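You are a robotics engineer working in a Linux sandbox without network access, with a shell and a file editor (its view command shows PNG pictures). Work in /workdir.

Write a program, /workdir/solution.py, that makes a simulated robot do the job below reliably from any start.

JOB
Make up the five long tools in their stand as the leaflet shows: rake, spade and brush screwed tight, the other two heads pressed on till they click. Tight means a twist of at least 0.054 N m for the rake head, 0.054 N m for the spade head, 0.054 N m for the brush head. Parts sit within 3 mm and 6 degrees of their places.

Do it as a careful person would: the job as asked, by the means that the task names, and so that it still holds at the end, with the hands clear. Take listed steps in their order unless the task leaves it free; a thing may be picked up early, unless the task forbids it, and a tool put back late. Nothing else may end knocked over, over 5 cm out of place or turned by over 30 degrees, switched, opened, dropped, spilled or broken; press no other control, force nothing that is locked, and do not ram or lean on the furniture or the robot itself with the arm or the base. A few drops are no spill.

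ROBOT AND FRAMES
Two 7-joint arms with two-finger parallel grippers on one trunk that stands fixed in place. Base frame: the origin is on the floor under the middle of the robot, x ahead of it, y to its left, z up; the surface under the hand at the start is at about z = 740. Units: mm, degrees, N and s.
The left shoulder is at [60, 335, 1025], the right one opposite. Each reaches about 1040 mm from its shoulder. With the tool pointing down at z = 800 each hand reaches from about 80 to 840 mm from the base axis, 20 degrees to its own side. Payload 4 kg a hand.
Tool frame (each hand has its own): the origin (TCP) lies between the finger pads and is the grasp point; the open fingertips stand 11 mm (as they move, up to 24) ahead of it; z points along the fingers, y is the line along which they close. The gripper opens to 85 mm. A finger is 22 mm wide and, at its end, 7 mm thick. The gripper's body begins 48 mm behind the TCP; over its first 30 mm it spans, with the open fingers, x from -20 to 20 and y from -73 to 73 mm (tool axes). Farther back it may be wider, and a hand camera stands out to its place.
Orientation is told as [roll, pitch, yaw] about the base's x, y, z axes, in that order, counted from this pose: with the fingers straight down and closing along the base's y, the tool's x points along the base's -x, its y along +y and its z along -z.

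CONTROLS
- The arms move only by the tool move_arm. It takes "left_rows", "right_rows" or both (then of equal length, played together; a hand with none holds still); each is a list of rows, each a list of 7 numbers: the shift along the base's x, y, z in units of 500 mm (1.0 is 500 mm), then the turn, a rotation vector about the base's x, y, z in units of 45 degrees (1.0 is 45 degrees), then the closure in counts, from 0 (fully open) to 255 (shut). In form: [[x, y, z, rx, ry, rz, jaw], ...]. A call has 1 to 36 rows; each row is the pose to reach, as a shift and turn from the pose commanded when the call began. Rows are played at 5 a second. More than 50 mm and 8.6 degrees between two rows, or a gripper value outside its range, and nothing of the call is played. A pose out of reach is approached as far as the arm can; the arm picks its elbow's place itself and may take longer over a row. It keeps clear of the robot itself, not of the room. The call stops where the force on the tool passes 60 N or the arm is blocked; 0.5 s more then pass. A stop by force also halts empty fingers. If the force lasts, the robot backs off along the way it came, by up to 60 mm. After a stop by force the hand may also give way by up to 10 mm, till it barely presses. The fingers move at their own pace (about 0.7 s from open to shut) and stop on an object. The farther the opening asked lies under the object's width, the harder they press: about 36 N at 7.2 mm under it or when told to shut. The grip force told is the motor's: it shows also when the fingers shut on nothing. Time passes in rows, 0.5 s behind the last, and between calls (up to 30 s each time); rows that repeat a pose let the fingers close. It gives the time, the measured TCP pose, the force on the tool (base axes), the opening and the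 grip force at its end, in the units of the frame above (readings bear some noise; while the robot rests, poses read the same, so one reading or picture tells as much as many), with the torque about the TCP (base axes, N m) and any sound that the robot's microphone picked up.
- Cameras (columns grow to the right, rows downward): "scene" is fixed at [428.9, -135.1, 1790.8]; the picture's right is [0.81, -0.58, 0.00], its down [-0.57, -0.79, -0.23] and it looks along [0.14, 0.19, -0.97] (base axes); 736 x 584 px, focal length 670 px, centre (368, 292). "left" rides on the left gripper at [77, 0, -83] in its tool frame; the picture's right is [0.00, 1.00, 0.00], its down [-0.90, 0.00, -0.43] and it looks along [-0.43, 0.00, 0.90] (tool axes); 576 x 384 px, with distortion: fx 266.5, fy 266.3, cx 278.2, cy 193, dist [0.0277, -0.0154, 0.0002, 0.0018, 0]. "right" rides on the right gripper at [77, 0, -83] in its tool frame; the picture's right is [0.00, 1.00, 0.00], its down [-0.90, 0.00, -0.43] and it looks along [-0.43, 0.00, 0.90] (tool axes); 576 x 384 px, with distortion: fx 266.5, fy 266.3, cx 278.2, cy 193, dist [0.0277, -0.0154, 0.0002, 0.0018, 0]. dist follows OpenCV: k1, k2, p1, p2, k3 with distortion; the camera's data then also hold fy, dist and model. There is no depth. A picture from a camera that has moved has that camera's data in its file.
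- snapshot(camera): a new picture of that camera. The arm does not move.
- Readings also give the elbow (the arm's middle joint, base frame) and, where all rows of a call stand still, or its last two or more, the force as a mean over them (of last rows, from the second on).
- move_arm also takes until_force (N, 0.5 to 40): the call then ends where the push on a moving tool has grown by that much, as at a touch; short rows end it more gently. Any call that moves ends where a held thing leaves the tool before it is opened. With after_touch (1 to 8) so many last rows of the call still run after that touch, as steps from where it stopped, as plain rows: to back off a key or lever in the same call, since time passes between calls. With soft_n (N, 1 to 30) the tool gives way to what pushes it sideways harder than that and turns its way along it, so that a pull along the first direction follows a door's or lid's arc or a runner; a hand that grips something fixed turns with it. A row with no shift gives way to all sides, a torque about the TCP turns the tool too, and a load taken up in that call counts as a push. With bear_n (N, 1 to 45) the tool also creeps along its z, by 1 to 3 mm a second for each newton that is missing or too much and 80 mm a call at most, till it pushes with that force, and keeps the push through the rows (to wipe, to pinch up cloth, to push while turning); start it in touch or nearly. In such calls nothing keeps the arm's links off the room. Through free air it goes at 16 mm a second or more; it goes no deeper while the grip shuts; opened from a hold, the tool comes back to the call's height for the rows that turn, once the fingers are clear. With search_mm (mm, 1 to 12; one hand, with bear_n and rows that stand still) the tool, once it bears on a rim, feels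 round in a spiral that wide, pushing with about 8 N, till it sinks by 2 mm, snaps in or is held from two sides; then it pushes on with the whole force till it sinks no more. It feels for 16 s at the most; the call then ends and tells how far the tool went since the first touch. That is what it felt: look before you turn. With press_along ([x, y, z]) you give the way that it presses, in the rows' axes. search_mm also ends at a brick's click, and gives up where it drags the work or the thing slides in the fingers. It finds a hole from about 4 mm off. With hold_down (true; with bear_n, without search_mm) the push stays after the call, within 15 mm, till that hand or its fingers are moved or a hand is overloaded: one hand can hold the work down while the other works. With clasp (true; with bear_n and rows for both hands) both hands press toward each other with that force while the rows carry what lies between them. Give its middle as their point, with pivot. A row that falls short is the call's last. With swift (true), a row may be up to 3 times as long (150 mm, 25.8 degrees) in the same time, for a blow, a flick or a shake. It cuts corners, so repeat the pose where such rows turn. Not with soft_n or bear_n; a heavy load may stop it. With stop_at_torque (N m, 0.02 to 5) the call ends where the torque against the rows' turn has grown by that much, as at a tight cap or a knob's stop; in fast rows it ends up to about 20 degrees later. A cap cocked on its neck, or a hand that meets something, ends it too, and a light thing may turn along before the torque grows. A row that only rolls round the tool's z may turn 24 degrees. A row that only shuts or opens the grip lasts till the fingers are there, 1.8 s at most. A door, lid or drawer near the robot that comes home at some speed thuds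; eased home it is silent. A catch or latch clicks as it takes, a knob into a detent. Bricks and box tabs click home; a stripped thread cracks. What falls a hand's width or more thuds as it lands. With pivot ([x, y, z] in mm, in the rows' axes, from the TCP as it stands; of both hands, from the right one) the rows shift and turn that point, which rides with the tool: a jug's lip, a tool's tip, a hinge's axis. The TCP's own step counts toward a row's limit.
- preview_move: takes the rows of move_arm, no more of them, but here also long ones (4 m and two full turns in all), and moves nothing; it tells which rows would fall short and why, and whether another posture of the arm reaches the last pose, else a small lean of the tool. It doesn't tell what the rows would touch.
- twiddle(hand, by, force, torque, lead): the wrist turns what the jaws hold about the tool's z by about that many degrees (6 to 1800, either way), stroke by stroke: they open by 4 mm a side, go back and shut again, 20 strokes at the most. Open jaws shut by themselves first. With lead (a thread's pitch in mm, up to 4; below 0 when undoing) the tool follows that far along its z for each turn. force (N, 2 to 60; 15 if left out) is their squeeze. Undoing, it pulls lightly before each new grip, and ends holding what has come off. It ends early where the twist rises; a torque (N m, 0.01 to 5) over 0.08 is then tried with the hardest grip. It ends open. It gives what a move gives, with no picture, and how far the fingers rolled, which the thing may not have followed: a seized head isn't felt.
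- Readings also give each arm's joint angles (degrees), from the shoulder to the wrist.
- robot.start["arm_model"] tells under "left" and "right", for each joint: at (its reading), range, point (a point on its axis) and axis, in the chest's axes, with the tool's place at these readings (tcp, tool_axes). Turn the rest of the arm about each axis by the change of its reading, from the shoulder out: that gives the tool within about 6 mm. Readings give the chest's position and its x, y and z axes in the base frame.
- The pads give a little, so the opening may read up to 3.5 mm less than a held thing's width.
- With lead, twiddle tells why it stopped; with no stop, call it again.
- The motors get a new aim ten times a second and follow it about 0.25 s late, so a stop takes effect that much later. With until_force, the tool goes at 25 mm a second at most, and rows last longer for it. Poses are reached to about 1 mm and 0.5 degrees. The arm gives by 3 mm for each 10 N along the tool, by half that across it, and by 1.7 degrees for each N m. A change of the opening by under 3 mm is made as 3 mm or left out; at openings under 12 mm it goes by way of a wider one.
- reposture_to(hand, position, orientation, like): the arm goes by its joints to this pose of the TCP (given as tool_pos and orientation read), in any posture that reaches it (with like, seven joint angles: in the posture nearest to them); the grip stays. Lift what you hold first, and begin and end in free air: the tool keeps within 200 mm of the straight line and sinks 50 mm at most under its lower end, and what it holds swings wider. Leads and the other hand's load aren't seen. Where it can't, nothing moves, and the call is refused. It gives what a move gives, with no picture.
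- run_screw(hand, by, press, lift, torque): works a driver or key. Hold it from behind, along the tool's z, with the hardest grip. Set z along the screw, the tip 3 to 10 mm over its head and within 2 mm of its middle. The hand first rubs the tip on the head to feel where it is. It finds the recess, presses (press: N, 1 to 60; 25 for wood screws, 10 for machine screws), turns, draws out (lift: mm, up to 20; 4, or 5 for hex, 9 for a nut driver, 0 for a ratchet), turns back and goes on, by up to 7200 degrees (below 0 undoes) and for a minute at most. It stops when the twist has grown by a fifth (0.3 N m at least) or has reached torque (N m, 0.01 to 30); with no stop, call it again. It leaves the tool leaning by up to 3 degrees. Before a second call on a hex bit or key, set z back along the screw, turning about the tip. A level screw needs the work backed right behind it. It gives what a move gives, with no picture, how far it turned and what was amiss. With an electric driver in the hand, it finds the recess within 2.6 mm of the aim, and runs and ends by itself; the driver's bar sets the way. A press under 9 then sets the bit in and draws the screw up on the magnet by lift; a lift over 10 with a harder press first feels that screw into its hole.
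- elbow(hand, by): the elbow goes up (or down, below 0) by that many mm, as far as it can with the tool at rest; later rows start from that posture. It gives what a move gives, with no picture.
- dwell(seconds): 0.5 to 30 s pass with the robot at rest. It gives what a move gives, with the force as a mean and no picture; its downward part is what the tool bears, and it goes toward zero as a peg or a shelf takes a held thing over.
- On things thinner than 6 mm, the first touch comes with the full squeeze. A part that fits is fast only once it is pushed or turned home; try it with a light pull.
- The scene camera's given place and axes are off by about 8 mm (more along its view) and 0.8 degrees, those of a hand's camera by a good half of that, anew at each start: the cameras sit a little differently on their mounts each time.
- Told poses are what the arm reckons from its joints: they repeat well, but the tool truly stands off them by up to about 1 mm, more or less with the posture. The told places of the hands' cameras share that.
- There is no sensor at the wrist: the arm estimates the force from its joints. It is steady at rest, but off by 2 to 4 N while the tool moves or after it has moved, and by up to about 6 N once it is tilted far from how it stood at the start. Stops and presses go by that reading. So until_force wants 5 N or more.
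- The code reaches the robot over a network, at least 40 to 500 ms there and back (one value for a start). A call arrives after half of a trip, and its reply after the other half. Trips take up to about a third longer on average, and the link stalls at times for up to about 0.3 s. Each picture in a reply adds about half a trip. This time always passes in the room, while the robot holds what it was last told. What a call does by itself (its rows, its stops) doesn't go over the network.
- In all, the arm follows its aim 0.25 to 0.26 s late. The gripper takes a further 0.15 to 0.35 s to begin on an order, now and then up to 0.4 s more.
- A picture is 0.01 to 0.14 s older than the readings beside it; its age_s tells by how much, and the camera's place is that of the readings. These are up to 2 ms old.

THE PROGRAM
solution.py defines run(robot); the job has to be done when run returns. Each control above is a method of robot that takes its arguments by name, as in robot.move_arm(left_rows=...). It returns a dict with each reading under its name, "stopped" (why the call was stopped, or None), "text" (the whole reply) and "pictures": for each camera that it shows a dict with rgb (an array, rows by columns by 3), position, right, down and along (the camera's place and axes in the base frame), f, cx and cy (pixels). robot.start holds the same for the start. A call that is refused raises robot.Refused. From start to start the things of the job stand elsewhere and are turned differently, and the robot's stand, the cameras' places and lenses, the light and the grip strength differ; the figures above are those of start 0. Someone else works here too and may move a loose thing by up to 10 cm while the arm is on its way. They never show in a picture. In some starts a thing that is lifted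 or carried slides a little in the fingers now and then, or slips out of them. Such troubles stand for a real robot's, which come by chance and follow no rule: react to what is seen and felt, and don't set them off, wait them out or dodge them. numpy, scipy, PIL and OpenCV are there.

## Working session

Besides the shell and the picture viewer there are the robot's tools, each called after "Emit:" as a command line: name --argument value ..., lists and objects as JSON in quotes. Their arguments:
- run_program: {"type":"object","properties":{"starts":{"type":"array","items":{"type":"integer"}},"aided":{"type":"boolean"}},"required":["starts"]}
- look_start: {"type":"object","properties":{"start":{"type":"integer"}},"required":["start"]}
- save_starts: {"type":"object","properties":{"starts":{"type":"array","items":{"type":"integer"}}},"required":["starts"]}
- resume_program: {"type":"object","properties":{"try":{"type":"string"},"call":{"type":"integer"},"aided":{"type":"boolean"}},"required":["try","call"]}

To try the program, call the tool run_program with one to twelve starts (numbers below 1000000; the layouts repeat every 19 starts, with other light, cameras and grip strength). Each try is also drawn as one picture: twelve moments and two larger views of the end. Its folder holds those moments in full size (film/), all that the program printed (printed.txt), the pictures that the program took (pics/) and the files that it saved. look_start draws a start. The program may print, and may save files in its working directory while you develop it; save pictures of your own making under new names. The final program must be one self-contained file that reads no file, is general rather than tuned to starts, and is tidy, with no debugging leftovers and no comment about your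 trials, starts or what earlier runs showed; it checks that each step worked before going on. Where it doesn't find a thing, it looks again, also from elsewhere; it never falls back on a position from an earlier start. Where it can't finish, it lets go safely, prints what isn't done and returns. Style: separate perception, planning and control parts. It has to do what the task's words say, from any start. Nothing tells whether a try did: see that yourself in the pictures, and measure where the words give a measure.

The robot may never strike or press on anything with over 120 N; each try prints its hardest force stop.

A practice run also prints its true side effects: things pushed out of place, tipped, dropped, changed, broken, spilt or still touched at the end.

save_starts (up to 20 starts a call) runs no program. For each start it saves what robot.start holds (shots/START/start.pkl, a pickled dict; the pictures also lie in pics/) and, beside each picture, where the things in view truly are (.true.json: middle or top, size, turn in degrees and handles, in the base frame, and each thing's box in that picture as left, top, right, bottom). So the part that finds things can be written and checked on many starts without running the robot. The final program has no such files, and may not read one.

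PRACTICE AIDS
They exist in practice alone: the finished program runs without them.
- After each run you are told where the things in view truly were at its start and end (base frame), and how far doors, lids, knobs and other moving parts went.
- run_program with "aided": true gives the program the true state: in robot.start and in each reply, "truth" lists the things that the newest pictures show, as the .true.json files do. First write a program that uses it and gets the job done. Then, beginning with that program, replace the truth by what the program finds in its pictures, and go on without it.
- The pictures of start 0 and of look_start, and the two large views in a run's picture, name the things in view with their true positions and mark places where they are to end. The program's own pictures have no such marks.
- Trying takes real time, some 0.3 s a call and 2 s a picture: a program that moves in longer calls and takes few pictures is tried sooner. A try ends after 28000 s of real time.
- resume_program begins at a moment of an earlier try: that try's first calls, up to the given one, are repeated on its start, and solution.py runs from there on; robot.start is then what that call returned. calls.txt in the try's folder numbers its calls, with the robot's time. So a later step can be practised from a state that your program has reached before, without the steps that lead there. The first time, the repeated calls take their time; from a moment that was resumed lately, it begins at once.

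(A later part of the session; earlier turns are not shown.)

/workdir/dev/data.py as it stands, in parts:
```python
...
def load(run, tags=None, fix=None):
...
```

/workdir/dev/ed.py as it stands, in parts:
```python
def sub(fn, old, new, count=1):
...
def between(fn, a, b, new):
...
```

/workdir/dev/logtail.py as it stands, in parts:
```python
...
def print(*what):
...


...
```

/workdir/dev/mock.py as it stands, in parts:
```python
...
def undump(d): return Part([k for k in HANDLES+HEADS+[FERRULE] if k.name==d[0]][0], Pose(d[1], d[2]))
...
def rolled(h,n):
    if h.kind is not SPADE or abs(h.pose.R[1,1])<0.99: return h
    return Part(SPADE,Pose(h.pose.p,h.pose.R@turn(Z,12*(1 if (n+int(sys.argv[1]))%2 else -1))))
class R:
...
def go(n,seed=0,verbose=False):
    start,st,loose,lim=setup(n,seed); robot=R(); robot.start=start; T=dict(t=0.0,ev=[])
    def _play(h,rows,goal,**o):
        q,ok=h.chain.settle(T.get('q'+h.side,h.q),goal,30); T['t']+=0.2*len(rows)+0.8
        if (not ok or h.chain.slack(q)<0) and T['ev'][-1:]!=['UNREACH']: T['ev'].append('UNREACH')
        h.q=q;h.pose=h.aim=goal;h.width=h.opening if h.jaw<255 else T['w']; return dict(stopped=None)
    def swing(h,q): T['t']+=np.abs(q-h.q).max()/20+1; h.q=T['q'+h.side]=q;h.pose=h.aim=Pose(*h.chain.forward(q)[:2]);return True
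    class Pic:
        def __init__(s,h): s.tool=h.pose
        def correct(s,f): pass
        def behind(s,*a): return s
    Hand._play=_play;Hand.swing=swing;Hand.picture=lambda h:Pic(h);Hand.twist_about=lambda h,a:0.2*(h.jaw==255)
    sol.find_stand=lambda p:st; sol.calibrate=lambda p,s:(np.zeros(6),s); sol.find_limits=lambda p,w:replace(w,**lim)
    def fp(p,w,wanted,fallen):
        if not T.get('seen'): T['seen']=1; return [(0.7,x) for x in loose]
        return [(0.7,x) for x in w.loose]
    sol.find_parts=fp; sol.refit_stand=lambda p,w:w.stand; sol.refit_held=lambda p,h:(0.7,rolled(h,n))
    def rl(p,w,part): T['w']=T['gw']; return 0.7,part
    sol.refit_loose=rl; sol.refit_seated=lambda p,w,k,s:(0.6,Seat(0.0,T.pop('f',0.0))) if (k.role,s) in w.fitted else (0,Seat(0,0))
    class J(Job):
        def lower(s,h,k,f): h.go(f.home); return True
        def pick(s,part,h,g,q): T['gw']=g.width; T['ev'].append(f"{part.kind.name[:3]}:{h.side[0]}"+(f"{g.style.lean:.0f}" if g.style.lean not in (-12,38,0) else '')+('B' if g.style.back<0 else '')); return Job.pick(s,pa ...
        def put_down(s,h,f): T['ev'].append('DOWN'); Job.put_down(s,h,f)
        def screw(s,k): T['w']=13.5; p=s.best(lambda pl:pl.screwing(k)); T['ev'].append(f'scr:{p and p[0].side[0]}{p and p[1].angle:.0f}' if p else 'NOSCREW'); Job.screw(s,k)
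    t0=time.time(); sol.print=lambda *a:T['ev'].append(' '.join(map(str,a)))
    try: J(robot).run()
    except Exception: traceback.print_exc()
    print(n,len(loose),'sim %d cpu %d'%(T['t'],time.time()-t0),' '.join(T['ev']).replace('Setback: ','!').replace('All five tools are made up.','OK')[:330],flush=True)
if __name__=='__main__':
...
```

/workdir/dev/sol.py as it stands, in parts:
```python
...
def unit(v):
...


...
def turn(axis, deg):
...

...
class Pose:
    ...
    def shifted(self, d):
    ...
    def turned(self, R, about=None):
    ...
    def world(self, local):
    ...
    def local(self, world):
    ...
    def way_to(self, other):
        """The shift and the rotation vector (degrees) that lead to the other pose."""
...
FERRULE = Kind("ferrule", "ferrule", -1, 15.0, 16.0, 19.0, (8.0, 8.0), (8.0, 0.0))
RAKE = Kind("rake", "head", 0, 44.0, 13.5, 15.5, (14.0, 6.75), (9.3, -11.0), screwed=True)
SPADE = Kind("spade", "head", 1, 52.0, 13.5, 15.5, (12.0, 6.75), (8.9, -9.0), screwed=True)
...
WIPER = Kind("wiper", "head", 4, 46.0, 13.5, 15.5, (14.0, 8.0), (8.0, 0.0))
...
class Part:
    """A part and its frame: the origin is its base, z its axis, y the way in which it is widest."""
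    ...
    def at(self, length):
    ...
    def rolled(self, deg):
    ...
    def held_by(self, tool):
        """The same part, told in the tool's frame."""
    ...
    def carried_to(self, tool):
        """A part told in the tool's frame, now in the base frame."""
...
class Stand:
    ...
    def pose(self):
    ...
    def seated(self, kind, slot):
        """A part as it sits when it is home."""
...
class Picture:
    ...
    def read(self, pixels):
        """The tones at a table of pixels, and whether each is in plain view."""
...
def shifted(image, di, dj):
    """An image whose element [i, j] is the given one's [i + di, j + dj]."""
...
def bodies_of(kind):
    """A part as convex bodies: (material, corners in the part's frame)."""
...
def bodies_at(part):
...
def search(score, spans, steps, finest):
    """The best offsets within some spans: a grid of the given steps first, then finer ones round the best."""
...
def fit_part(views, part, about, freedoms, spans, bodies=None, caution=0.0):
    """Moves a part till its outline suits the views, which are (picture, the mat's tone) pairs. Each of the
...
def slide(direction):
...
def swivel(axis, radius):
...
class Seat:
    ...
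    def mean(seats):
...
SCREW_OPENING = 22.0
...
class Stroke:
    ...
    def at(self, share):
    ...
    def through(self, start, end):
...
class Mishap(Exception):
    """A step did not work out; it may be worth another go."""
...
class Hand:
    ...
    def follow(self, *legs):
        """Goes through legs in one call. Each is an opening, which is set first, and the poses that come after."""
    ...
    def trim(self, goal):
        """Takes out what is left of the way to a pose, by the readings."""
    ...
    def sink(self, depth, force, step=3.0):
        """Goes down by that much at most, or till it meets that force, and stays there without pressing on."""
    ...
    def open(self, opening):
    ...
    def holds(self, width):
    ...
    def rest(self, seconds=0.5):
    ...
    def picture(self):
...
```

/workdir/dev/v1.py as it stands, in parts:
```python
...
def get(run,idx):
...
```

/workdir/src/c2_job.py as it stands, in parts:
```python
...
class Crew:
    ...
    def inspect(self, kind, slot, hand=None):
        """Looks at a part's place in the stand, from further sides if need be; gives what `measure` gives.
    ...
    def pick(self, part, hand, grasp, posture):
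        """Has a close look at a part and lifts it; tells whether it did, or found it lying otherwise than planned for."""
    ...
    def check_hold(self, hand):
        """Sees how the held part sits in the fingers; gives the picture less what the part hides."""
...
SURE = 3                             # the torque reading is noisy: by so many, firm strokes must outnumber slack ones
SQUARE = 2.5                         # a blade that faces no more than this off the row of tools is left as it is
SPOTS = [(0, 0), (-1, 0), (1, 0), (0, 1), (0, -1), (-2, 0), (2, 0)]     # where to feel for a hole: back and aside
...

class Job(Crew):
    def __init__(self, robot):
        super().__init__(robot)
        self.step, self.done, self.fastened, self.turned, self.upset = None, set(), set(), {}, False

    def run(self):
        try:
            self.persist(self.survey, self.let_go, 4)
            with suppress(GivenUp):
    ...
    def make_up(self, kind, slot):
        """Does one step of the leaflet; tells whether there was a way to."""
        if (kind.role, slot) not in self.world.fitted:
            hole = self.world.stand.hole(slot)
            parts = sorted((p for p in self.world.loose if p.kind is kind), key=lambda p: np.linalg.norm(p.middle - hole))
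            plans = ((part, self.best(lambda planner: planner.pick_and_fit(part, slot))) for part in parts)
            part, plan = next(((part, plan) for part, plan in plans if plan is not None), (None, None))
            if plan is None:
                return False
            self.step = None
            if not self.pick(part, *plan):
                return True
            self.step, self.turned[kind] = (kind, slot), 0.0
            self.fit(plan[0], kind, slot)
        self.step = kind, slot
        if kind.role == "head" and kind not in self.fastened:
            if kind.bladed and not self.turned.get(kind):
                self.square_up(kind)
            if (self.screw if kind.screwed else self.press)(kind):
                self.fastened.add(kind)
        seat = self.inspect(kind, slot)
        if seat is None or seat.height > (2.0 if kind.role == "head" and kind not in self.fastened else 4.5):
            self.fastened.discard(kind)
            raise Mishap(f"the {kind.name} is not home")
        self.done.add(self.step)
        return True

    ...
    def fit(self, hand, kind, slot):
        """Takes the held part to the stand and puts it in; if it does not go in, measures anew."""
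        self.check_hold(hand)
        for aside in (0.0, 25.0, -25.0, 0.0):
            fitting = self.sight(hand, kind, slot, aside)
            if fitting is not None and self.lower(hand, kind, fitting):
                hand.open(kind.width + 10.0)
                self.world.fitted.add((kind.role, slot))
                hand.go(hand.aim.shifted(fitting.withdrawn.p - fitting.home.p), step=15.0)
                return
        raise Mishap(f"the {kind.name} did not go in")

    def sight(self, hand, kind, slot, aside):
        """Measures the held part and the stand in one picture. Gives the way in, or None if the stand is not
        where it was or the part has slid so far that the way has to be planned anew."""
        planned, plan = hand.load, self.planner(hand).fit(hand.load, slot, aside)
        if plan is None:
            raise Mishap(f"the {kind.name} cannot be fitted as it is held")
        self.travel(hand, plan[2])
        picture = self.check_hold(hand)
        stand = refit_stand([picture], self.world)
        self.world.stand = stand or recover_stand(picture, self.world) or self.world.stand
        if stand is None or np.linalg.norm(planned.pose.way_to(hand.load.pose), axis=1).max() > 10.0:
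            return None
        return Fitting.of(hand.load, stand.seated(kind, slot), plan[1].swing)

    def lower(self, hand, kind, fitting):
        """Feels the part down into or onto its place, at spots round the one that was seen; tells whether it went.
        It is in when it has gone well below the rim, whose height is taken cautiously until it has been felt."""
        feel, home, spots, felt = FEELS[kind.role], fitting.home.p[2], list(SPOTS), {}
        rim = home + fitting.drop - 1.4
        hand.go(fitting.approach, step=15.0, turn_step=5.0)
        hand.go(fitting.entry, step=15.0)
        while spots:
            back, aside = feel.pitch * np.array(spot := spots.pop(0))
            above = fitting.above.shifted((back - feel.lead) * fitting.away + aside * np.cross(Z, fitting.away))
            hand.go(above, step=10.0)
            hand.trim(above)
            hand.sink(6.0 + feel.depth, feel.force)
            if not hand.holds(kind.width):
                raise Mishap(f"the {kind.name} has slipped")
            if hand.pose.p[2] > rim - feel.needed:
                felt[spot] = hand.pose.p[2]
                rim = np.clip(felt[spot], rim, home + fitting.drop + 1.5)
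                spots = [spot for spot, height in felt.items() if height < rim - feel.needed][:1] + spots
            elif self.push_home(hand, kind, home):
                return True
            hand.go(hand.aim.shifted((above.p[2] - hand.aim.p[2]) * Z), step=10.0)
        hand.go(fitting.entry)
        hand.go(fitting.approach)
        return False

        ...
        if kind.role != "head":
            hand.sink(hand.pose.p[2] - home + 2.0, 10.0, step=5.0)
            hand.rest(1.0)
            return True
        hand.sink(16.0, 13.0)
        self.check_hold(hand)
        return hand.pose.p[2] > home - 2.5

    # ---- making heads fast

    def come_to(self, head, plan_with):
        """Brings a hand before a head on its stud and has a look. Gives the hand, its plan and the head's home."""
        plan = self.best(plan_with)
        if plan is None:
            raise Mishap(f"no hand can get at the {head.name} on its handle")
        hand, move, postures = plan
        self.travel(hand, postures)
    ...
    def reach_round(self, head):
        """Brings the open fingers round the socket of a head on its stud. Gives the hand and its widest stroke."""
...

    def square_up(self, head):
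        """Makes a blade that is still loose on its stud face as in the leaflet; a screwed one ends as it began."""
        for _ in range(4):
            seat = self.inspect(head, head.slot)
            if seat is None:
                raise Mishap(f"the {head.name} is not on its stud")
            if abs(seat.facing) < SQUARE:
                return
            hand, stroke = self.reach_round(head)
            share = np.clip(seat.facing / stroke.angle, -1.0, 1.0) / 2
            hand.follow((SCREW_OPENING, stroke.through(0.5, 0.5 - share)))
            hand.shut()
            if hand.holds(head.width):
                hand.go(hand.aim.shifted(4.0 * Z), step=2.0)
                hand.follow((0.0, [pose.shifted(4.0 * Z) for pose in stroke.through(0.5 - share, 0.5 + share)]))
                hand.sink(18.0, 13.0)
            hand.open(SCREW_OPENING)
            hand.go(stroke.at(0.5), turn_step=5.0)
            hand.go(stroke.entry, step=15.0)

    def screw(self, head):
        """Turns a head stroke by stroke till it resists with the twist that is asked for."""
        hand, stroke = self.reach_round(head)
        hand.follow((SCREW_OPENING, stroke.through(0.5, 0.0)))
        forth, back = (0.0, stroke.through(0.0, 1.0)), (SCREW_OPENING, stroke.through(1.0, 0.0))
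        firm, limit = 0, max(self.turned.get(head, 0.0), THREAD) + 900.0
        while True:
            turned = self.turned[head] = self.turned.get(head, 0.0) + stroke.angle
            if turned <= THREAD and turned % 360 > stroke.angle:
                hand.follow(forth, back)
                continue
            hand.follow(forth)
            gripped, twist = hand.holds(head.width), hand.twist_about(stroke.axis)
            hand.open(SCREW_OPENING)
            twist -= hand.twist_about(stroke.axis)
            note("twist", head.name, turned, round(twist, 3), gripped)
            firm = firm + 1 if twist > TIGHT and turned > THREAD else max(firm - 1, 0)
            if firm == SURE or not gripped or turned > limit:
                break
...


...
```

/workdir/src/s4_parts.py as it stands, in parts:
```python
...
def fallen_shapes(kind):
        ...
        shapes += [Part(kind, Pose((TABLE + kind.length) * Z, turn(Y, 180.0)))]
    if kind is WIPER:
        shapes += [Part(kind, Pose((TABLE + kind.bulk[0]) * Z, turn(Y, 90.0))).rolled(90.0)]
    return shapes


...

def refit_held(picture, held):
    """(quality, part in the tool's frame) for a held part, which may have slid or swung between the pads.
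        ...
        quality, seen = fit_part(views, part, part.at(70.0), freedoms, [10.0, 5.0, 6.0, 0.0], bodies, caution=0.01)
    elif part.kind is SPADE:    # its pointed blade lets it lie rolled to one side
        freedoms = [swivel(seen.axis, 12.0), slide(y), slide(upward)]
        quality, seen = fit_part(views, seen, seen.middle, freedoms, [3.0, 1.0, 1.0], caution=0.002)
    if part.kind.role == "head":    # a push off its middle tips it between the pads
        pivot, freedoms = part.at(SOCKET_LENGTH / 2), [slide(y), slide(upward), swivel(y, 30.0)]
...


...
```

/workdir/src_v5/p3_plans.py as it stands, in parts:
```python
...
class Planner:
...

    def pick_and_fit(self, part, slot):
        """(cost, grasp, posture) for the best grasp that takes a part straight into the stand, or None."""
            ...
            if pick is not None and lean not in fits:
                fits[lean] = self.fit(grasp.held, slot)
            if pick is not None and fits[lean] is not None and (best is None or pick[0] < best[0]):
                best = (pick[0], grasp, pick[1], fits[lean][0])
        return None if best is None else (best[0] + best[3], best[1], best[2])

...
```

```bash
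cd /workdir/dev; cat > t61.py <<'E'
from t58 import *
def roll_of(picture,part,socket,faceonly,tilt):
    B=bodies_of(part.kind); material,corners=B[1]
    face=corners[corners[:,0]*part.pose.local(picture.eye.p)[0]>0] if faceonly else corners
    view,y=unit(part.middle-picture.eye.p),picture.tool.R[:,1]
    freedoms=[swivel(part.axis,12.0),slide(y),slide(np.cross(y,view)),slide(3*view)]+[swivel(y,12.0)]*tilt
    bodies=[(material,part.pose.world(face))]+bodies_at(part)[:socket]
    f=fit_part([(picture,None)],part,part.at(28.0),freedoms,[2.0,0.0,0.0,1.0,1.0][:len(freedoms)],bodies,caution=0.002)[1]
    return part.pose.way_to(f.pose)[1]@part.axis
for name in ('rake','spade'):
    res={}
    for r,i,roll in pickle.load(open(f'roll_{name}.pkl','rb')):
        p,a,z=get(r,[i,i-1,i-2])
        if z.e['tag']=='check_hold': continue
        for key in [(s,f,t) for s in (0,1) for f in (0,1) for t in (0,1) if name=='rake' or (s and t)]:
            held=undump(a.e['load']); tot=0; out=[]
            for pic in (a,p):
                part=held.carried_to(pic.tool); y=pic.tool.R[:,1]; up=np.cross(y,unit(part.middle-pic.eye.p))
                q,part=fit_part([(pic,None)],part,part.middle,[slide(y),slide(up)],[3.0,9.0],caution=0.005)
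                d=roll_of(pic,part,*key); tot+=d; out.append(tot); held=part.rolled(d).held_by(pic.tool)
            res.setdefault(key,[]).append(out+[roll])
    for k,v in res.items():
        v=np.array(v)
        print(name,k,*['| bias %.1f sd %.1f max %.1f'%(d.mean(),d.std(),abs(d).max()) for d in (v[:,0]-v[:,2],v[:,1]-v[:,2],v[:,:2].mean(1)-v[:,2])],(v[:,1]-v[:,2]).round().astype(int).tolist())
E
python t61.py
```

```text
rake (0, 0, 0) | bias -1.4 sd 4.3 max 12.2 | bias -0.2 sd 1.4 max 4.1 | bias -0.8 sd 2.0 max 4.9 [0, 0, -2, -1, 3, 0, -2, 1, 1, -1, 0, 0, -4, 3, 0, -1, 0, -1, 1, 0, 0, -1, 0, 0]
rake (0, 0, 1) | bias -1.3 sd 3.1 max 6.2 | bias 0.1 sd 4.3 max 14.0 | bias -0.6 sd 2.7 max 7.8 [0, -1, 0, -2, 2, 14, -7, 1, -1, -1, 1, 1, -12, 3, 0, 0, 2, -2, 4, 1, 1, -3, 1, 2]
rake (0, 1, 0) | bias -1.6 sd 4.4 max 14.6 | bias -0.2 sd 1.7 max 4.4 | bias -0.9 sd 2.2 max 7.4 [0, 0, -2, -1, 3, 0, -3, 1, 1, -1, 0, 0, -4, 3, 0, -1, -1, -1, 2, 0, 0, -2, 0, 2]
rake (0, 1, 1) | bias -1.0 sd 5.5 max 16.7 | bias 2.3 sd 9.7 max 21.3 | bias 0.7 sd 6.5 max 14.5 [0, 0, -1, -1, -17, 1, 0, 1, -3, -1, 10, 9, -21, 2, 13, -1, 12, -6, 14, 15, 15, -11, 15, 12]
rake (1, 0, 0) | bias -1.5 sd 3.9 max 8.5 | bias -0.7 sd 1.4 max 4.2 | bias -1.1 sd 2.0 max 4.8 [1, 0, -1, -1, 3, 0, -1, 1, -1, -1, -1, 0, -4, 2, 0, -1, -1, -2, 0, -1, -1, -2, -1, -2]
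rake (1, 0, 1) | bias -1.1 sd 3.7 max 8.2 | bias -0.5 sd 1.5 max 3.2 | bias -0.8 sd 2.0 max 4.4 [1, 0, -1, 0, 3, -3, 1, 2, 2, -1, -3, 0, -2, 1, -1, -2, -2, 0, -1, -1, -1, 0, -1, -2]
rake (1, 1, 0) | bias -1.7 sd 3.7 max 7.8 | bias -0.4 sd 1.4 max 3.0 | bias -1.1 sd 2.0 max 5.2 [1, -1, -2, -1, 2, -2, 1, 1, 1, -1, 0, 0, -3, 2, 0, -1, -1, -2, 1, 0, -1, -2, -1, -1]
rake (1, 1, 1) | bias -0.7 sd 3.3 max 7.4 | bias -0.5 sd 1.3 max 2.8 | bias -0.6 sd 1.8 max 5.0 [0, 0, -1, -1, 3, -2, -1, 2, 2, -1, -2, -1, -3, 2, 0, -2, -1, -1, 0, -1, -1, 0, -1, -1]
spade (1, 0, 1) | bias 0.9 sd 2.7 max 6.8 | bias 0.2 sd 4.4 max 8.4 | bias 0.5 sd 3.2 max 6.3 [1, 1, -5, -4, -2, -8, 7, 1, 1, 3, 5, 1, 6, -3, -4, 4, -1, 8, -4, -4]
spade (1, 1, 1) | bias 0.6 sd 2.5 max 5.7 | bias 0.2 sd 1.9 max 4.0 | bias 0.4 sd 1.8 max 3.3 [-1, 0, 0, 1, 4, -3, 2, 0, -1, -1, -1, -3, 0, 2, 0, -1, 2, 2, 0, 3]
```

```bash
cd /workdir/dev; grep -v "refit_stand\|twist" ../runs/040_start53/trace.txt | sed -E 's/([0-9]\.[0-9][0-9])[0-9]+/\1/g; s/np.float64//g; s/ +/ /g' | cut -c1-130 | tail -38
```

```text
[2040s c912 p105] refit_seated q 0.70 h 4.8 f -7.1 true err [-0.1 1.5 -4.5] tilt 1 yaw -8
[2050s c917 p106] refit_seated q 0.67 h 4.4 f -9.8 true err [-0.3 0.6 -4.1] tilt 1 yaw -8
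[2050s c917 p106] reach_round 
[2063s c923 p107] refit_seated q 0.68 h 5.6 f -6.3 true err [-0. 0.9 -4.7] tilt 1 yaw -8
[2070s c929 p108] YAW follow [(904.0, 1, 69.0)] handle [(-104.0, 830.0)] hand -105.1 904.4 [ 2.5 3.2 -0.9]
[2072s c932 p109] YAW shut [(904.0, 1, 69.0)] handle [(-104.0, 830.0)] hand -105.1 904.4 [ 2.6 3.1 -0.9]
[2074s c935 p110] YAW go [(908.0, 1, 69.0)] handle [(-104.0, 834.0)] hand -105.1 908.2 [ 2. 2.6 -2.7]
[2077s c938 p111] YAW follow [(908.0, 0, 88.0)] handle [(-101.0, 833.0)] hand -86.6 908.2 [1.7 5.6 0.9]
[2079s c939 p111] sink -> of 18.0 at 13.0 N: tcp [687.5 -96.5 904.1] f [2.1 5.1 1.9] w 13.7
[2080s c941 p112] YAW sink [(904.0, 0, 88.0)] handle [(-102.0, 830.0)] hand -86.5 904.2 [2.7 4.8 3.6]
[2083s c944 p113] YAW open [(904.0, 0, 88.0)] handle [(-102.0, 830.0)] hand -86.4 903.2 [2.6 4. 0.7]
[2085s c947 p114] YAW go [(904.0, 0, 88.0)] handle [(-102.0, 830.0)] hand -96.1 904.3 [2.8 2.9 0. ]
[2088s c950 p115] YAW go [(904.0, 0, 88.0)] handle [(-102.0, 830.0)] hand -96.1 916.0 [ 4.7 3.2 -0.5]
[2095s c955 p116] refit_seated q 0.71 h 4.5 f 7.8 true err [-0. 1. -4.4] tilt 0 yaw 11
[2105s c960 p117] refit_seated q 0.67 h 4.2 f 13.0 true err [-0. 0.5 -4.2] tilt 0 yaw 11
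[2105s c960 p117] reach_round 
[2115s c965 p118] refit_seated q 0.69 h 5.2 f 12.8 true err [ 0.1 0.8 -4.6] tilt 0 yaw 11
[2122s c971 p119] YAW follow [(904.0, 0, 88.0)] handle [(-102.0, 830.0)] hand -90.7 904.5 [ 3.8 3.6 -0.8]
[2125s c974 p120] YAW shut [(904.0, 0, 88.0)] handle [(-102.0, 830.0)] hand -90.6 904.6 [ 3.8 3.8 -0.5]
[2127s c977 p121] YAW go [(908.0, 0, 88.0)] handle [(-102.0, 834.0)] hand -90.7 908.5 [ 3.9 3.7 -1.5]
[2129s c980 p122] YAW follow [(908.0, 0, 78.0)] handle [(-106.0, 833.0)] hand -100.9 908.4 [4. 2.6 0. ]
[2132s c981 p122] sink -> of 18.0 at 13.0 N: tcp [687.8 -92.6 904.7] f [2.3 3.8 0.9] w 13.7
[2133s c983 p123] YAW sink [(904.0, 0, 78.0)] handle [(-105.0, 830.0)] hand -101.0 904.8 [2.8 3.2 2. ]
[2136s c986 p124] YAW open [(904.0, 0, 78.0)] handle [(-105.0, 830.0)] hand -100.9 904.2 [ 3. 4.9 -1.2]
[2138s c989 p125] YAW go [(904.0, 0, 78.0)] handle [(-105.0, 830.0)] hand -96.0 904.4 [ 1.9 3.1 -1.1]
[2140s c992 p126] YAW go [(904.0, 0, 78.0)] handle [(-105.0, 830.0)] hand -96.0 915.9 [ 2.2 3.6 -0.6]
[2148s c997 p127] refit_seated q 0.71 h 4.7 f 0.4 true err [ 0.1 1.4 -4.4] tilt 0 yaw 1
[2158s c1002 p128] refit_seated q 0.68 h 4.2 f -0.7 true err [-0.5 0.6 -4. ] tilt 0 yaw 1
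[2158s c1002 p128] press 
[2168s c1007 p129] refit_seated q 0.67 h 5.0 f -2.4 true err [-0. 0.8 -4.5] tilt 0 yaw 1
[2177s c1011 p129] sink -> of 51.4 at 28.0 N: tcp [688.1 -92.8 964.4] f [1.9 3.4 1.8] w 0.0
[2183s c1013 p129] heard snap
[2183s c1013 p129] sink -> of 64.4 at 38.0 N: tcp [689.5 -93.5 959.3] f [0.7 2.4 2.3] w 0.0
[2193s c1020 p130] refit_seated q 0.70 h 0.1 f 1.1 true err [-0.3 1.1 -0.5] tilt 0 yaw 1
[2204s c1025 p131] refit_seated q 0.65 h -0.6 f -1.2 true err [-0.3 0.7 0. ] tilt 0 yaw 1
[2204s c1025 p131] finish 
[2215s c1029 p131] PRINT All five tools are made up.
[2215s c1029 p131] PRINT end, cpu 23, 131 pictures
```

```bash
cd /workdir/dev; python - <<'E'
import glob,re,collections,numpy as np
ok=collections.defaultdict(list); tip=collections.defaultdict(list)
for run in sorted(glob.glob('/workdir/runs/02[6789]_*')+glob.glob('/workdir/runs/030_*')):
    cur=None
    for l in open(run+'/trace.txt'):
        l=l.strip()
        m=re.search(r'\] (fit|make_up|screw|press|take_stock) ?(.*)',l)
        if m:
            if cur and hs and m.group(1) in('screw','press'): ok[cur].append(hs[-1]); tip[cur]+=hs[:-1]
            cur=None
            if m.group(1)=='fit' and 'handle' not in l and 'ferrule' not in l: cur=m.group(2).split()[0]; hs=[]
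        elif cur and 'base z' in l: hs.append(float(l.split()[-1]))
for k in ok: print(k,len(ok[k]),'in mean %.1f sd %.1f'%(np.mean(ok[k]),np.std(ok[k])),np.sort(ok[k])[[0,1,-3,-2,-1]],'tip',sorted(tip[k]))
E
```

```text
Traceback (most recent call last):
  File "<stdin>", line 5, in <module>
FileNotFoundError: [Errno 2] No such file or directory: '/workdir/runs/027_start12/trace.txt'
```

```bash
cd /workdir/dev; cat > t62.py <<'E'
import glob,re,collections,numpy as np,sys
ok=collections.defaultdict(list); tip=collections.defaultdict(list)
for run in sorted(sum((glob.glob(f'/workdir/runs/{a}_*/trace.txt') for a in sys.argv[1:]),[])):
    cur=None
    for l in open(run):
        l=l.strip()
        m=re.search(r'\] (fit|make_up|screw|press|square_up|take_stock) ?(.*)',l)
        if m:
            if cur and hs and m.group(1) in('screw','press','square_up'): ok[cur].append(hs[-1]); tip[cur]+=[h for h in hs[:-1] if h>hs[-1]+1.5]
            cur=None
            if m.group(1)=='fit' and 'handle' not in l and 'ferrule' not in l: cur=m.group(2).split()[0]; hs=[]
        elif cur and 'base z' in l: hs.append(float(l.split()[-1]))
for k in ok: print(k,len(ok[k]),'in mean %.1f sd %.1f'%(np.mean(ok[k]),np.std(ok[k])),np.sort(ok[k])[[0,1,-3,-2,-1]],'tip',sorted(tip[k]))
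E
python t62.py '02[689]' 030
```

```text
rake 18 in mean 901.8 sd 1.0 [899.2 900.5 902.6 903.  903.6] tip [907.1, 907.1, 907.9, 908.1, 908.9]
spade 18 in mean 902.5 sd 1.2 [900.4 901.1 903.4 903.7 906. ] tip [907.2]
brush 18 in mean 902.9 sd 1.3 [900.9 901.  903.7 905.8 906.3] tip [908.8]
tamper 18 in mean 903.0 sd 1.1 [901.1 901.3 904.3 904.6 905.1] tip [908.0, 908.0, 909.4]
wiper 17 in mean 903.2 sd 0.8 [901.7 902.2 904.  904.3 904.6] tip [908.1, 908.8, 909.5]
```

```bash
cd /workdir/src; PYTHONPATH=../dev python - <<'E'
from ed import *
between('s4_parts.py','    elif part.kind is SPADE:','    if part.kind.role == "head":    # a push','''    elif part.kind.screwed and part.kind.bladed:
        seen = seen.rolled(roll_of(picture, seen))
''')
sub('s4_parts.py','''def refit_held(picture, held):''','''def roll_of(picture, part):
    """By how much a held blade is rolled between the pads. The slant of the edges of its near face tells that."""
    material, corners = bodies_of(part.kind)[1]
    face = corners[corners[:, 0] * part.pose.local(picture.eye.p)[0] > 0]
    view, y = unit(part.middle - picture.eye.p), picture.tool.R[:, 1]
    freedoms = [swivel(part.axis, 12.0), slide(y), slide(np.cross(y, view)), slide(3 * view), swivel(y, 12.0)]
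    _, seen = fit_part([(picture, None)], part, part.at(28.0), freedoms, [2.0, 0.0, 0.0, 1.0, 1.0],
                       [(material, part.pose.world(face)), bodies_at(part)[0]], caution=0.002)
    return part.pose.way_to(seen.pose)[1] @ part.axis


def refit_held(picture, held):''')
between('c2_job.py','SQUARE = 2.5','class Job(Crew)','''SQUARE = 3.0                         # a wiper that faces no more than this off the row of tools is left as it is
# Where to feel for a hole: back and aside from where it was seen.
SPOTS = np.array([(0, 0), (-1, 0), (1, 0), (-0.5, 0.9), (-0.5, -0.9), (0.5, 0.9), (0.5, -0.9), (-2, 0), (2, 0)])


@dataclass(frozen=True)
class Feel:
    """How a sort of part is felt into its place."""
    depth: float        # how far below the rim the hand aims
    force: float
    needed: float       # how far below the rim the part has to come
    pitch: float        # of the spots
    lead: float = 0.0   # how far beyond the place the hand aims, as it draws back a little on its way down

    @staticmethod
    def of(kind):
        if kind.role != "head":
            return Feel(22.0, 8.0, 16.0, 1.5) if kind is FERRULE else Feel(14.0, 8.0, 8.0, 1.7)
        return Feel(14.0, 6.0, 3.4, 2.1, 0.9) if kind.screwed else Feel(24.0, 13.0, 3.4, 2.1, 0.9)


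''')
between('c2_job.py','    def lower(self, hand, kind, fitting):','    # ---- making heads fast','''    def lower(self, hand, kind, slot, fitting):
        """Feels the part down into or onto its place, at spots round the one that was seen; tells whether it went.
        It is in when it has come well below the rim, but not past its home, nor tipped."""
        feel, head = Feel.of(kind), kind.role == "head"
        hand.go(fitting.approach, step=15.0, turn_step=5.0)
        hand.go(fitting.entry, step=15.0)
        for back, aside in feel.pitch * SPOTS:
            above = fitting.above.shifted((back - feel.lead) * fitting.away + aside * np.cross(Z, fitting.away))
            hand.go(above, step=10.0)
            hand.trim(above)
            hand.sink(6.0 + feel.depth, feel.force)
            if head or not hand.holds(kind.width):
                self.check_hold(hand)
            height = hand.pose.world(hand.load.pose.p)[2] - self.world.stand.seated(kind, slot).pose.p[2]
            if -2.5 < height < fitting.drop - feel.needed:
                hand.sink(height + 12.0, 13.0) if head else hand.sink(height + 2.0, 10.0, step=5.0)
                hand.rest(1.0)
                return True
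            hand.go(hand.aim.shifted((above.p[2] - hand.aim.p[2]) * Z), step=10.0)
        hand.go(fitting.entry)
        hand.go(fitting.approach)
        return False

''')
sub('c2_job.py','self.lower(hand, kind, fitting)','self.lower(hand, kind, slot, fitting)')
sub('c2_job.py','''                hand.sink(height + 12.0, 13.0) if head else hand.sink(height + 2.0, 10.0, step=5.0)
''','''                hand.sink(*((height + 12.0, 13.0) if head else (height + 2.0, 10.0, 5.0)))
''')
sub('c2_job.py','''            if kind.bladed and not self.turned.get(kind):
''','''            if kind is WIPER:
''')
between('c2_job.py','    def square_up(self, head):','    def screw(self, head):','''    def square_up(self, head):
        """Turns a press-on head on its stud till it faces as in the leaflet."""
        for _ in range(5):
            seat = self.inspect(head, head.slot)
            if seat is None:
                raise Mishap(f"the {head.name} is not on its stud")
            if abs(seat.facing) < SQUARE:
                return
            hand, stroke = self.reach_round(head)
            share = np.clip(seat.facing / stroke.angle, -1.0, 1.0) / 2
            hand.follow((SCREW_OPENING, stroke.through(0.5, 0.5 - share)), (0.0, stroke.through(0.5 - share, 0.5 + share)))
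            hand.sink(14.0, 13.0)
            hand.open(SCREW_OPENING)
            hand.go(stroke.at(0.5), turn_step=5.0)
            hand.go(stroke.entry, step=15.0)
        raise Mishap(f"the {head.name} does not face as it should")

''')
E
cd ../dev; sed -i 's/def lower(s,h,k,f)/def lower(s,h,k,sl,f)/' mock.py
python - <<'E'
s=open('/workdir/dev/mock.py').read()
s=s.replace("if h.kind is not SPADE or","if h.kind not in (SPADE,RAKE) or").replace("return Part(SPADE,Pose(h.pose.p,h.pose.R@turn(Z,12*","return Part(h.kind,Pose(h.pose.p,h.pose.R@turn(Z,(11 if h.kind is SPADE else 7)*")
s=s.replace("def lower(s,h,k,sl,f): h.go(f.home); return True","def lower(s,h,k,sl,f):\n            h.go(f.home)\n            if k.bladed and f.swing: T['ev'].append(f'SWING{f.swing:.0f}')\n            return True")
s=s.replace("' '.join(T['ev']).replace","' '.join(e for e in T['ev'] if e[:3] not in ('red','yel','gre','blu','whi','fer') or len(e)>6).replace")
open('/workdir/dev/mock.py','w').write(s)
E
python build.py; (python mock.py 0 0 1 2 3 4 5 6 7 8 9 > m0.txt & python mock.py 0 10 11 12 13 14 15 16 17 18 > m1.txt; wait); cat m0.txt m1.txt | cut -c1-170
```

```text
2277 lines
0 15 sim 1205 cpu 12 rak:r scr:r60 spa:r scr:r55 bru:r scr:r55 tam:r wip:r OK
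1 15 sim 1197 cpu 14 rak:l scr:l80 spa:r scr:r55 bru:l scr:l55 tam:r wip:r OK
2 15 sim 1189 cpu 15 fer:r46 rak:r scr:l80 spa:r scr:r50 bru:r scr:r55 tam:r wip:r OK
3 15 sim 1186 cpu 18 yel:r-5 fer:r46 fer:r46 rak:r UNREACH scr:l80 spa:r scr:r50 bru:r scr:r55 tam:r wip:r OK
4 15 sim 1266 cpu 15 tam:r25 DOWN wip:rB DOWN fer:r46 rak:r scr:r55 spa:r scr:r55 bru:r scr:r55 tam:r wip:r OK
5 15 sim 1281 cpu 13 rak:r DOWN gre:l-5 rak:r scr:l80 spa:r scr:l55 bru:r scr:l55 tam:l wip:l OK
6 15 sim 1262 cpu 12 rak:r scr:l80 spa:r scr:r40 bru:l scr:l55 tam:l wip:r OK
7 15 sim 1203 cpu 13 rak:r scr:r65 spa:r scr:r55 bru:r scr:r55 tam:r-5 wip:r OK
8 15 sim 1302 cpu 16 DOWN yel:r-19 blu:r-5 fer:l46 rak:r scr:r35 spa:r scr:r45 bru:r scr:r55 tam:r wip:r OK
9 15 sim 1236 cpu 13 tam:r12 DOWN fer:l33 rak:r scr:r70 spa:r scr:r55 bru:r scr:r55 tam:r wip:r OK
10 15 sim 1321 cpu 17 fer:l25 DOWN fer:l25 DOWN spa:r25 DOWN rak:r scr:l80 spa:r scr:r45 bru:r scr:r55 tam:r wip:r OK
11 15 sim 1358 cpu 24 DOWN tam:r12 DOWN wip:l25 DOWN red:r-19 rak:r UNREACH SWING10 UNREACH scr:l80 spa:r SWING3 scr:r40 bru:r scr:r50 tam:r wip:l OK
12 15 sim 1268 cpu 15 wip:l25B DOWN fer:l33 rak:l scr:l80 spa:r scr:r55 bru:r scr:r55 tam:r wip:l OK
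13 15 sim 1275 cpu 13 rak:r DOWN rak:l scr:l65 spa:l scr:l55 bru:r scr:l55 tam:r wip:r OK
14 15 sim 1237 cpu 15 yel:r-5 rak:r scr:r55 spa:r scr:r55 bru:r scr:r55 tam:r wip:r OK
15 15 sim 1220 cpu 13 rak:r12 DOWN fer:r46 rak:r UNREACH scr:l80 spa:r scr:r50 bru:r scr:r55 tam:r wip:r OK
16 15 sim 1209 cpu 14 fer:r46 rak:r scr:r60 spa:r scr:r55 bru:r scr:r55 tam:r wip:r OK
17 15 sim 1205 cpu 12 rak:r scr:r60 spa:r-5 scr:r55 bru:r scr:r55 tam:r wip:r OK
18 15 sim 1237 cpu 12 rak:r scr:r50 spa:l scr:l55 bru:r scr:r55 tam:r wip:r OK
```

```bash
cd /workdir/src; PYTHONPATH=../dev python - <<'E'
from ed import *
sub('p3_plans.py','''    def pick_and_fit(self, part, slot):''','''    def fitting_cost(self, held, slot):
        """The cost of fitting a part that is yet to be taken, or None. A blade may turn out to lie rolled."""
        rolls = (0.0, -9.0, 9.0) if held.kind.screwed and held.kind.bladed else (0.0,)
        plans = [self.fit(held.rolled(roll), slot) for roll in rolls]
        return plans[0] and max(plan[0] if plan else 500.0 for plan in plans)

    def pick_and_fit(self, part, slot):''')
sub('p3_plans.py','fits[lean] = self.fit(grasp.held, slot)','fits[lean] = self.fitting_cost(grasp.held, slot)')
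sub('p3_plans.py','grasp, pick[1], fits[lean][0])','grasp, pick[1], fits[lean])')
sub('c2_job.py','''        if stand is None or np.linalg.norm(planned.pose.way_to(hand.load.pose), axis=1).max() > 10.0:''','''        if stand is None or (np.linalg.norm(planned.pose.way_to(hand.load.pose), axis=1) > [10.0, 5.0]).any():''')
sub('c2_job.py','for aside in (0.0, 25.0, -25.0, 0.0):','for aside in (0.0, 15.0, -25.0, 25.0, 0.0):')
E
cd ../dev; sed -i 's/abs(h.pose.R\[1,1\])<0.99:/abs(h.pose.R[1,1])<0.999:/' mock.py
python build.py; (python mock.py 0 2 3 6 8 10 11 15 13 > m0.txt & python mock.py 1 2 3 6 8 10 11 15 13 > m1.txt; wait); cat m0.txt m1.txt | cut -c1-170
```

```text
2283 lines
2 15 sim 1189 cpu 14 fer:r46 rak:r scr:l80 spa:r scr:r50 bru:r scr:r55 tam:r wip:r OK
3 15 sim 1186 cpu 15 yel:r-5 fer:r46 fer:r46 rak:r scr:l80 spa:r scr:r50 bru:r scr:r55 tam:r wip:r OK
6 15 sim 1262 cpu 14 rak:r scr:l80 spa:r scr:r40 bru:l scr:l55 tam:l wip:r OK
8 15 sim 1302 cpu 19 DOWN yel:r-19 blu:r-5 fer:l46 rak:r scr:r35 spa:r scr:r45 bru:r scr:r55 tam:r wip:r OK
10 15 sim 1320 cpu 17 fer:l25 DOWN fer:l25 DOWN spa:r25 DOWN rak:r scr:l80 spa:r scr:r45 bru:r scr:r55 tam:r wip:r OK
11 15 sim 1333 cpu 21 DOWN tam:r12 DOWN wip:l25 DOWN red:r-19 rak:l SWING-10 scr:l80 spa:r SWING3 scr:r40 bru:r scr:r50 tam:r wip:l OK
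15 15 sim 1224 cpu 14 rak:r12 DOWN fer:r46 rak:r scr:l80 spa:r scr:r50 bru:r scr:r55 tam:r wip:r OK
13 15 sim 1274 cpu 13 rak:r DOWN rak:l scr:l65 spa:l scr:l55 bru:r scr:l55 tam:r wip:r OK
2 15 sim 1184 cpu 13 fer:r46 rak:l scr:l80 spa:r scr:r50 bru:l scr:l55 tam:r wip:l OK
3 15 sim 1245 cpu 15 yel:r-5 fer:r46 rak:r scr:r40 spa:r scr:r50 bru:l scr:l55 tam:l DOWN tam:l wip:l OK
6 15 sim 1254 cpu 14 fer:l46 rak:l scr:l80 spa:r SWING3 scr:r40 bru:r scr:r50 tam:l wip:l OK
8 15 sim 1293 cpu 17 DOWN yel:r-19 blu:r-5 fer:l46 rak:r SWING3 scr:r35 spa:r scr:r45 bru:l scr:l55 tam:l wip:l OK
10 15 sim 1283 cpu 16 fer:l25 DOWN fer:l25 DOWN rak:r SWING3 scr:l80 spa:l SWING10 scr:l55 bru:r scr:r55 tam:r wip:l OK
11 15 sim 1259 cpu 18 DOWN red:r-19 rak:l SWING3 scr:l80 spa:l scr:l55 bru:r scr:r50 tam:l wip:l OK
15 15 sim 1180 cpu 14 fer:r46 rak:r scr:l80 spa:r scr:r50 bru:l scr:l55 tam:l wip:l OK
13 15 sim 1235 cpu 13 spa:l25 DOWN rak:r scr:r80 spa:l scr:l55 bru:l scr:l55 tam:l wip:l OK
```

```bash
cd /workdir; ls; wc -l src/*.py; ls dev | head -100 | tr '\n' ' '; cat dev/build.py
```

```text
dev
pics
runs
shots
solution.py
src
src_v1
src_v2
src_v3
src_v4
src_v5
start0
    82 src/a_geom.py
   155 src/b_things.py
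   139 src/c1_hand.py
   540 src/c2_job.py
    74 src/kin.py
   127 src/p1_space.py
    96 src/p2_motion.py
   390 src/p3_plans.py
   252 src/s1_picture.py
   156 src/s2_stand.py
   272 src/s4_parts.py
  2283 total
a.png aided.py arm0.py b.png build.py c.png cam.py d0r.npy d1.py d2.py data.py drops.py ed.py exp1.py exp2.py exp3.py exp4.py g.py headcases.pkl kin.py lib0.py lib1.py logtail.py m0.png m0.txt m1.png m1.txt m2.png m2.txt m3.png m4.png mkres.py mkworlds.py mock.py mont.py montage.py moves.py o0.png o1.png o1.txt o2.txt only.py ortho.py peek.py res.py res1.py roll_rake.pkl roll_spade.pkl sol.py surv.py surv2.py t1.py t10.py t11.py t12.py t13.py t14.py t15.py t16.py t17.py t18.py t19.py t2.py t20.py t21.py t22.py t23.py t24.py t25.py t26.py t27.py t28.py t29.py t3.py t30.py t31.py t32.py t33.py t34.py t35.py t36.py t37.py t38.py t39.py t4.py t40.py t41.py t42.py t43.py t5.py t50.py t51.py t52.py t53.py t54.py t55.py t56.py t57.py t58.py t59.py import sys
order=['a_geom','b_things','s1_picture','s2_stand','s3_room','s4_parts','p1_space','kin','p2_motion','p3_plans','c1_hand','c2_job']
import os
def source(tails=()):
    s=''.join(open(f'/workdir/src/{n}.py').read() for n in order if os.path.exists(f'/workdir/src/{n}.py'))
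    for t in tails: s+='\n\n'+open(f'/workdir/dev/{t}.py').read()
    return s
if __name__=='__main__':
    s=source(sys.argv[1:]); compile(s,'solution.py','exec'); open('/workdir/solution.py','w').write(s)
    open('/workdir/dev/sol.py','w').write(source())
    print(len(s.splitlines()),'lines')
```

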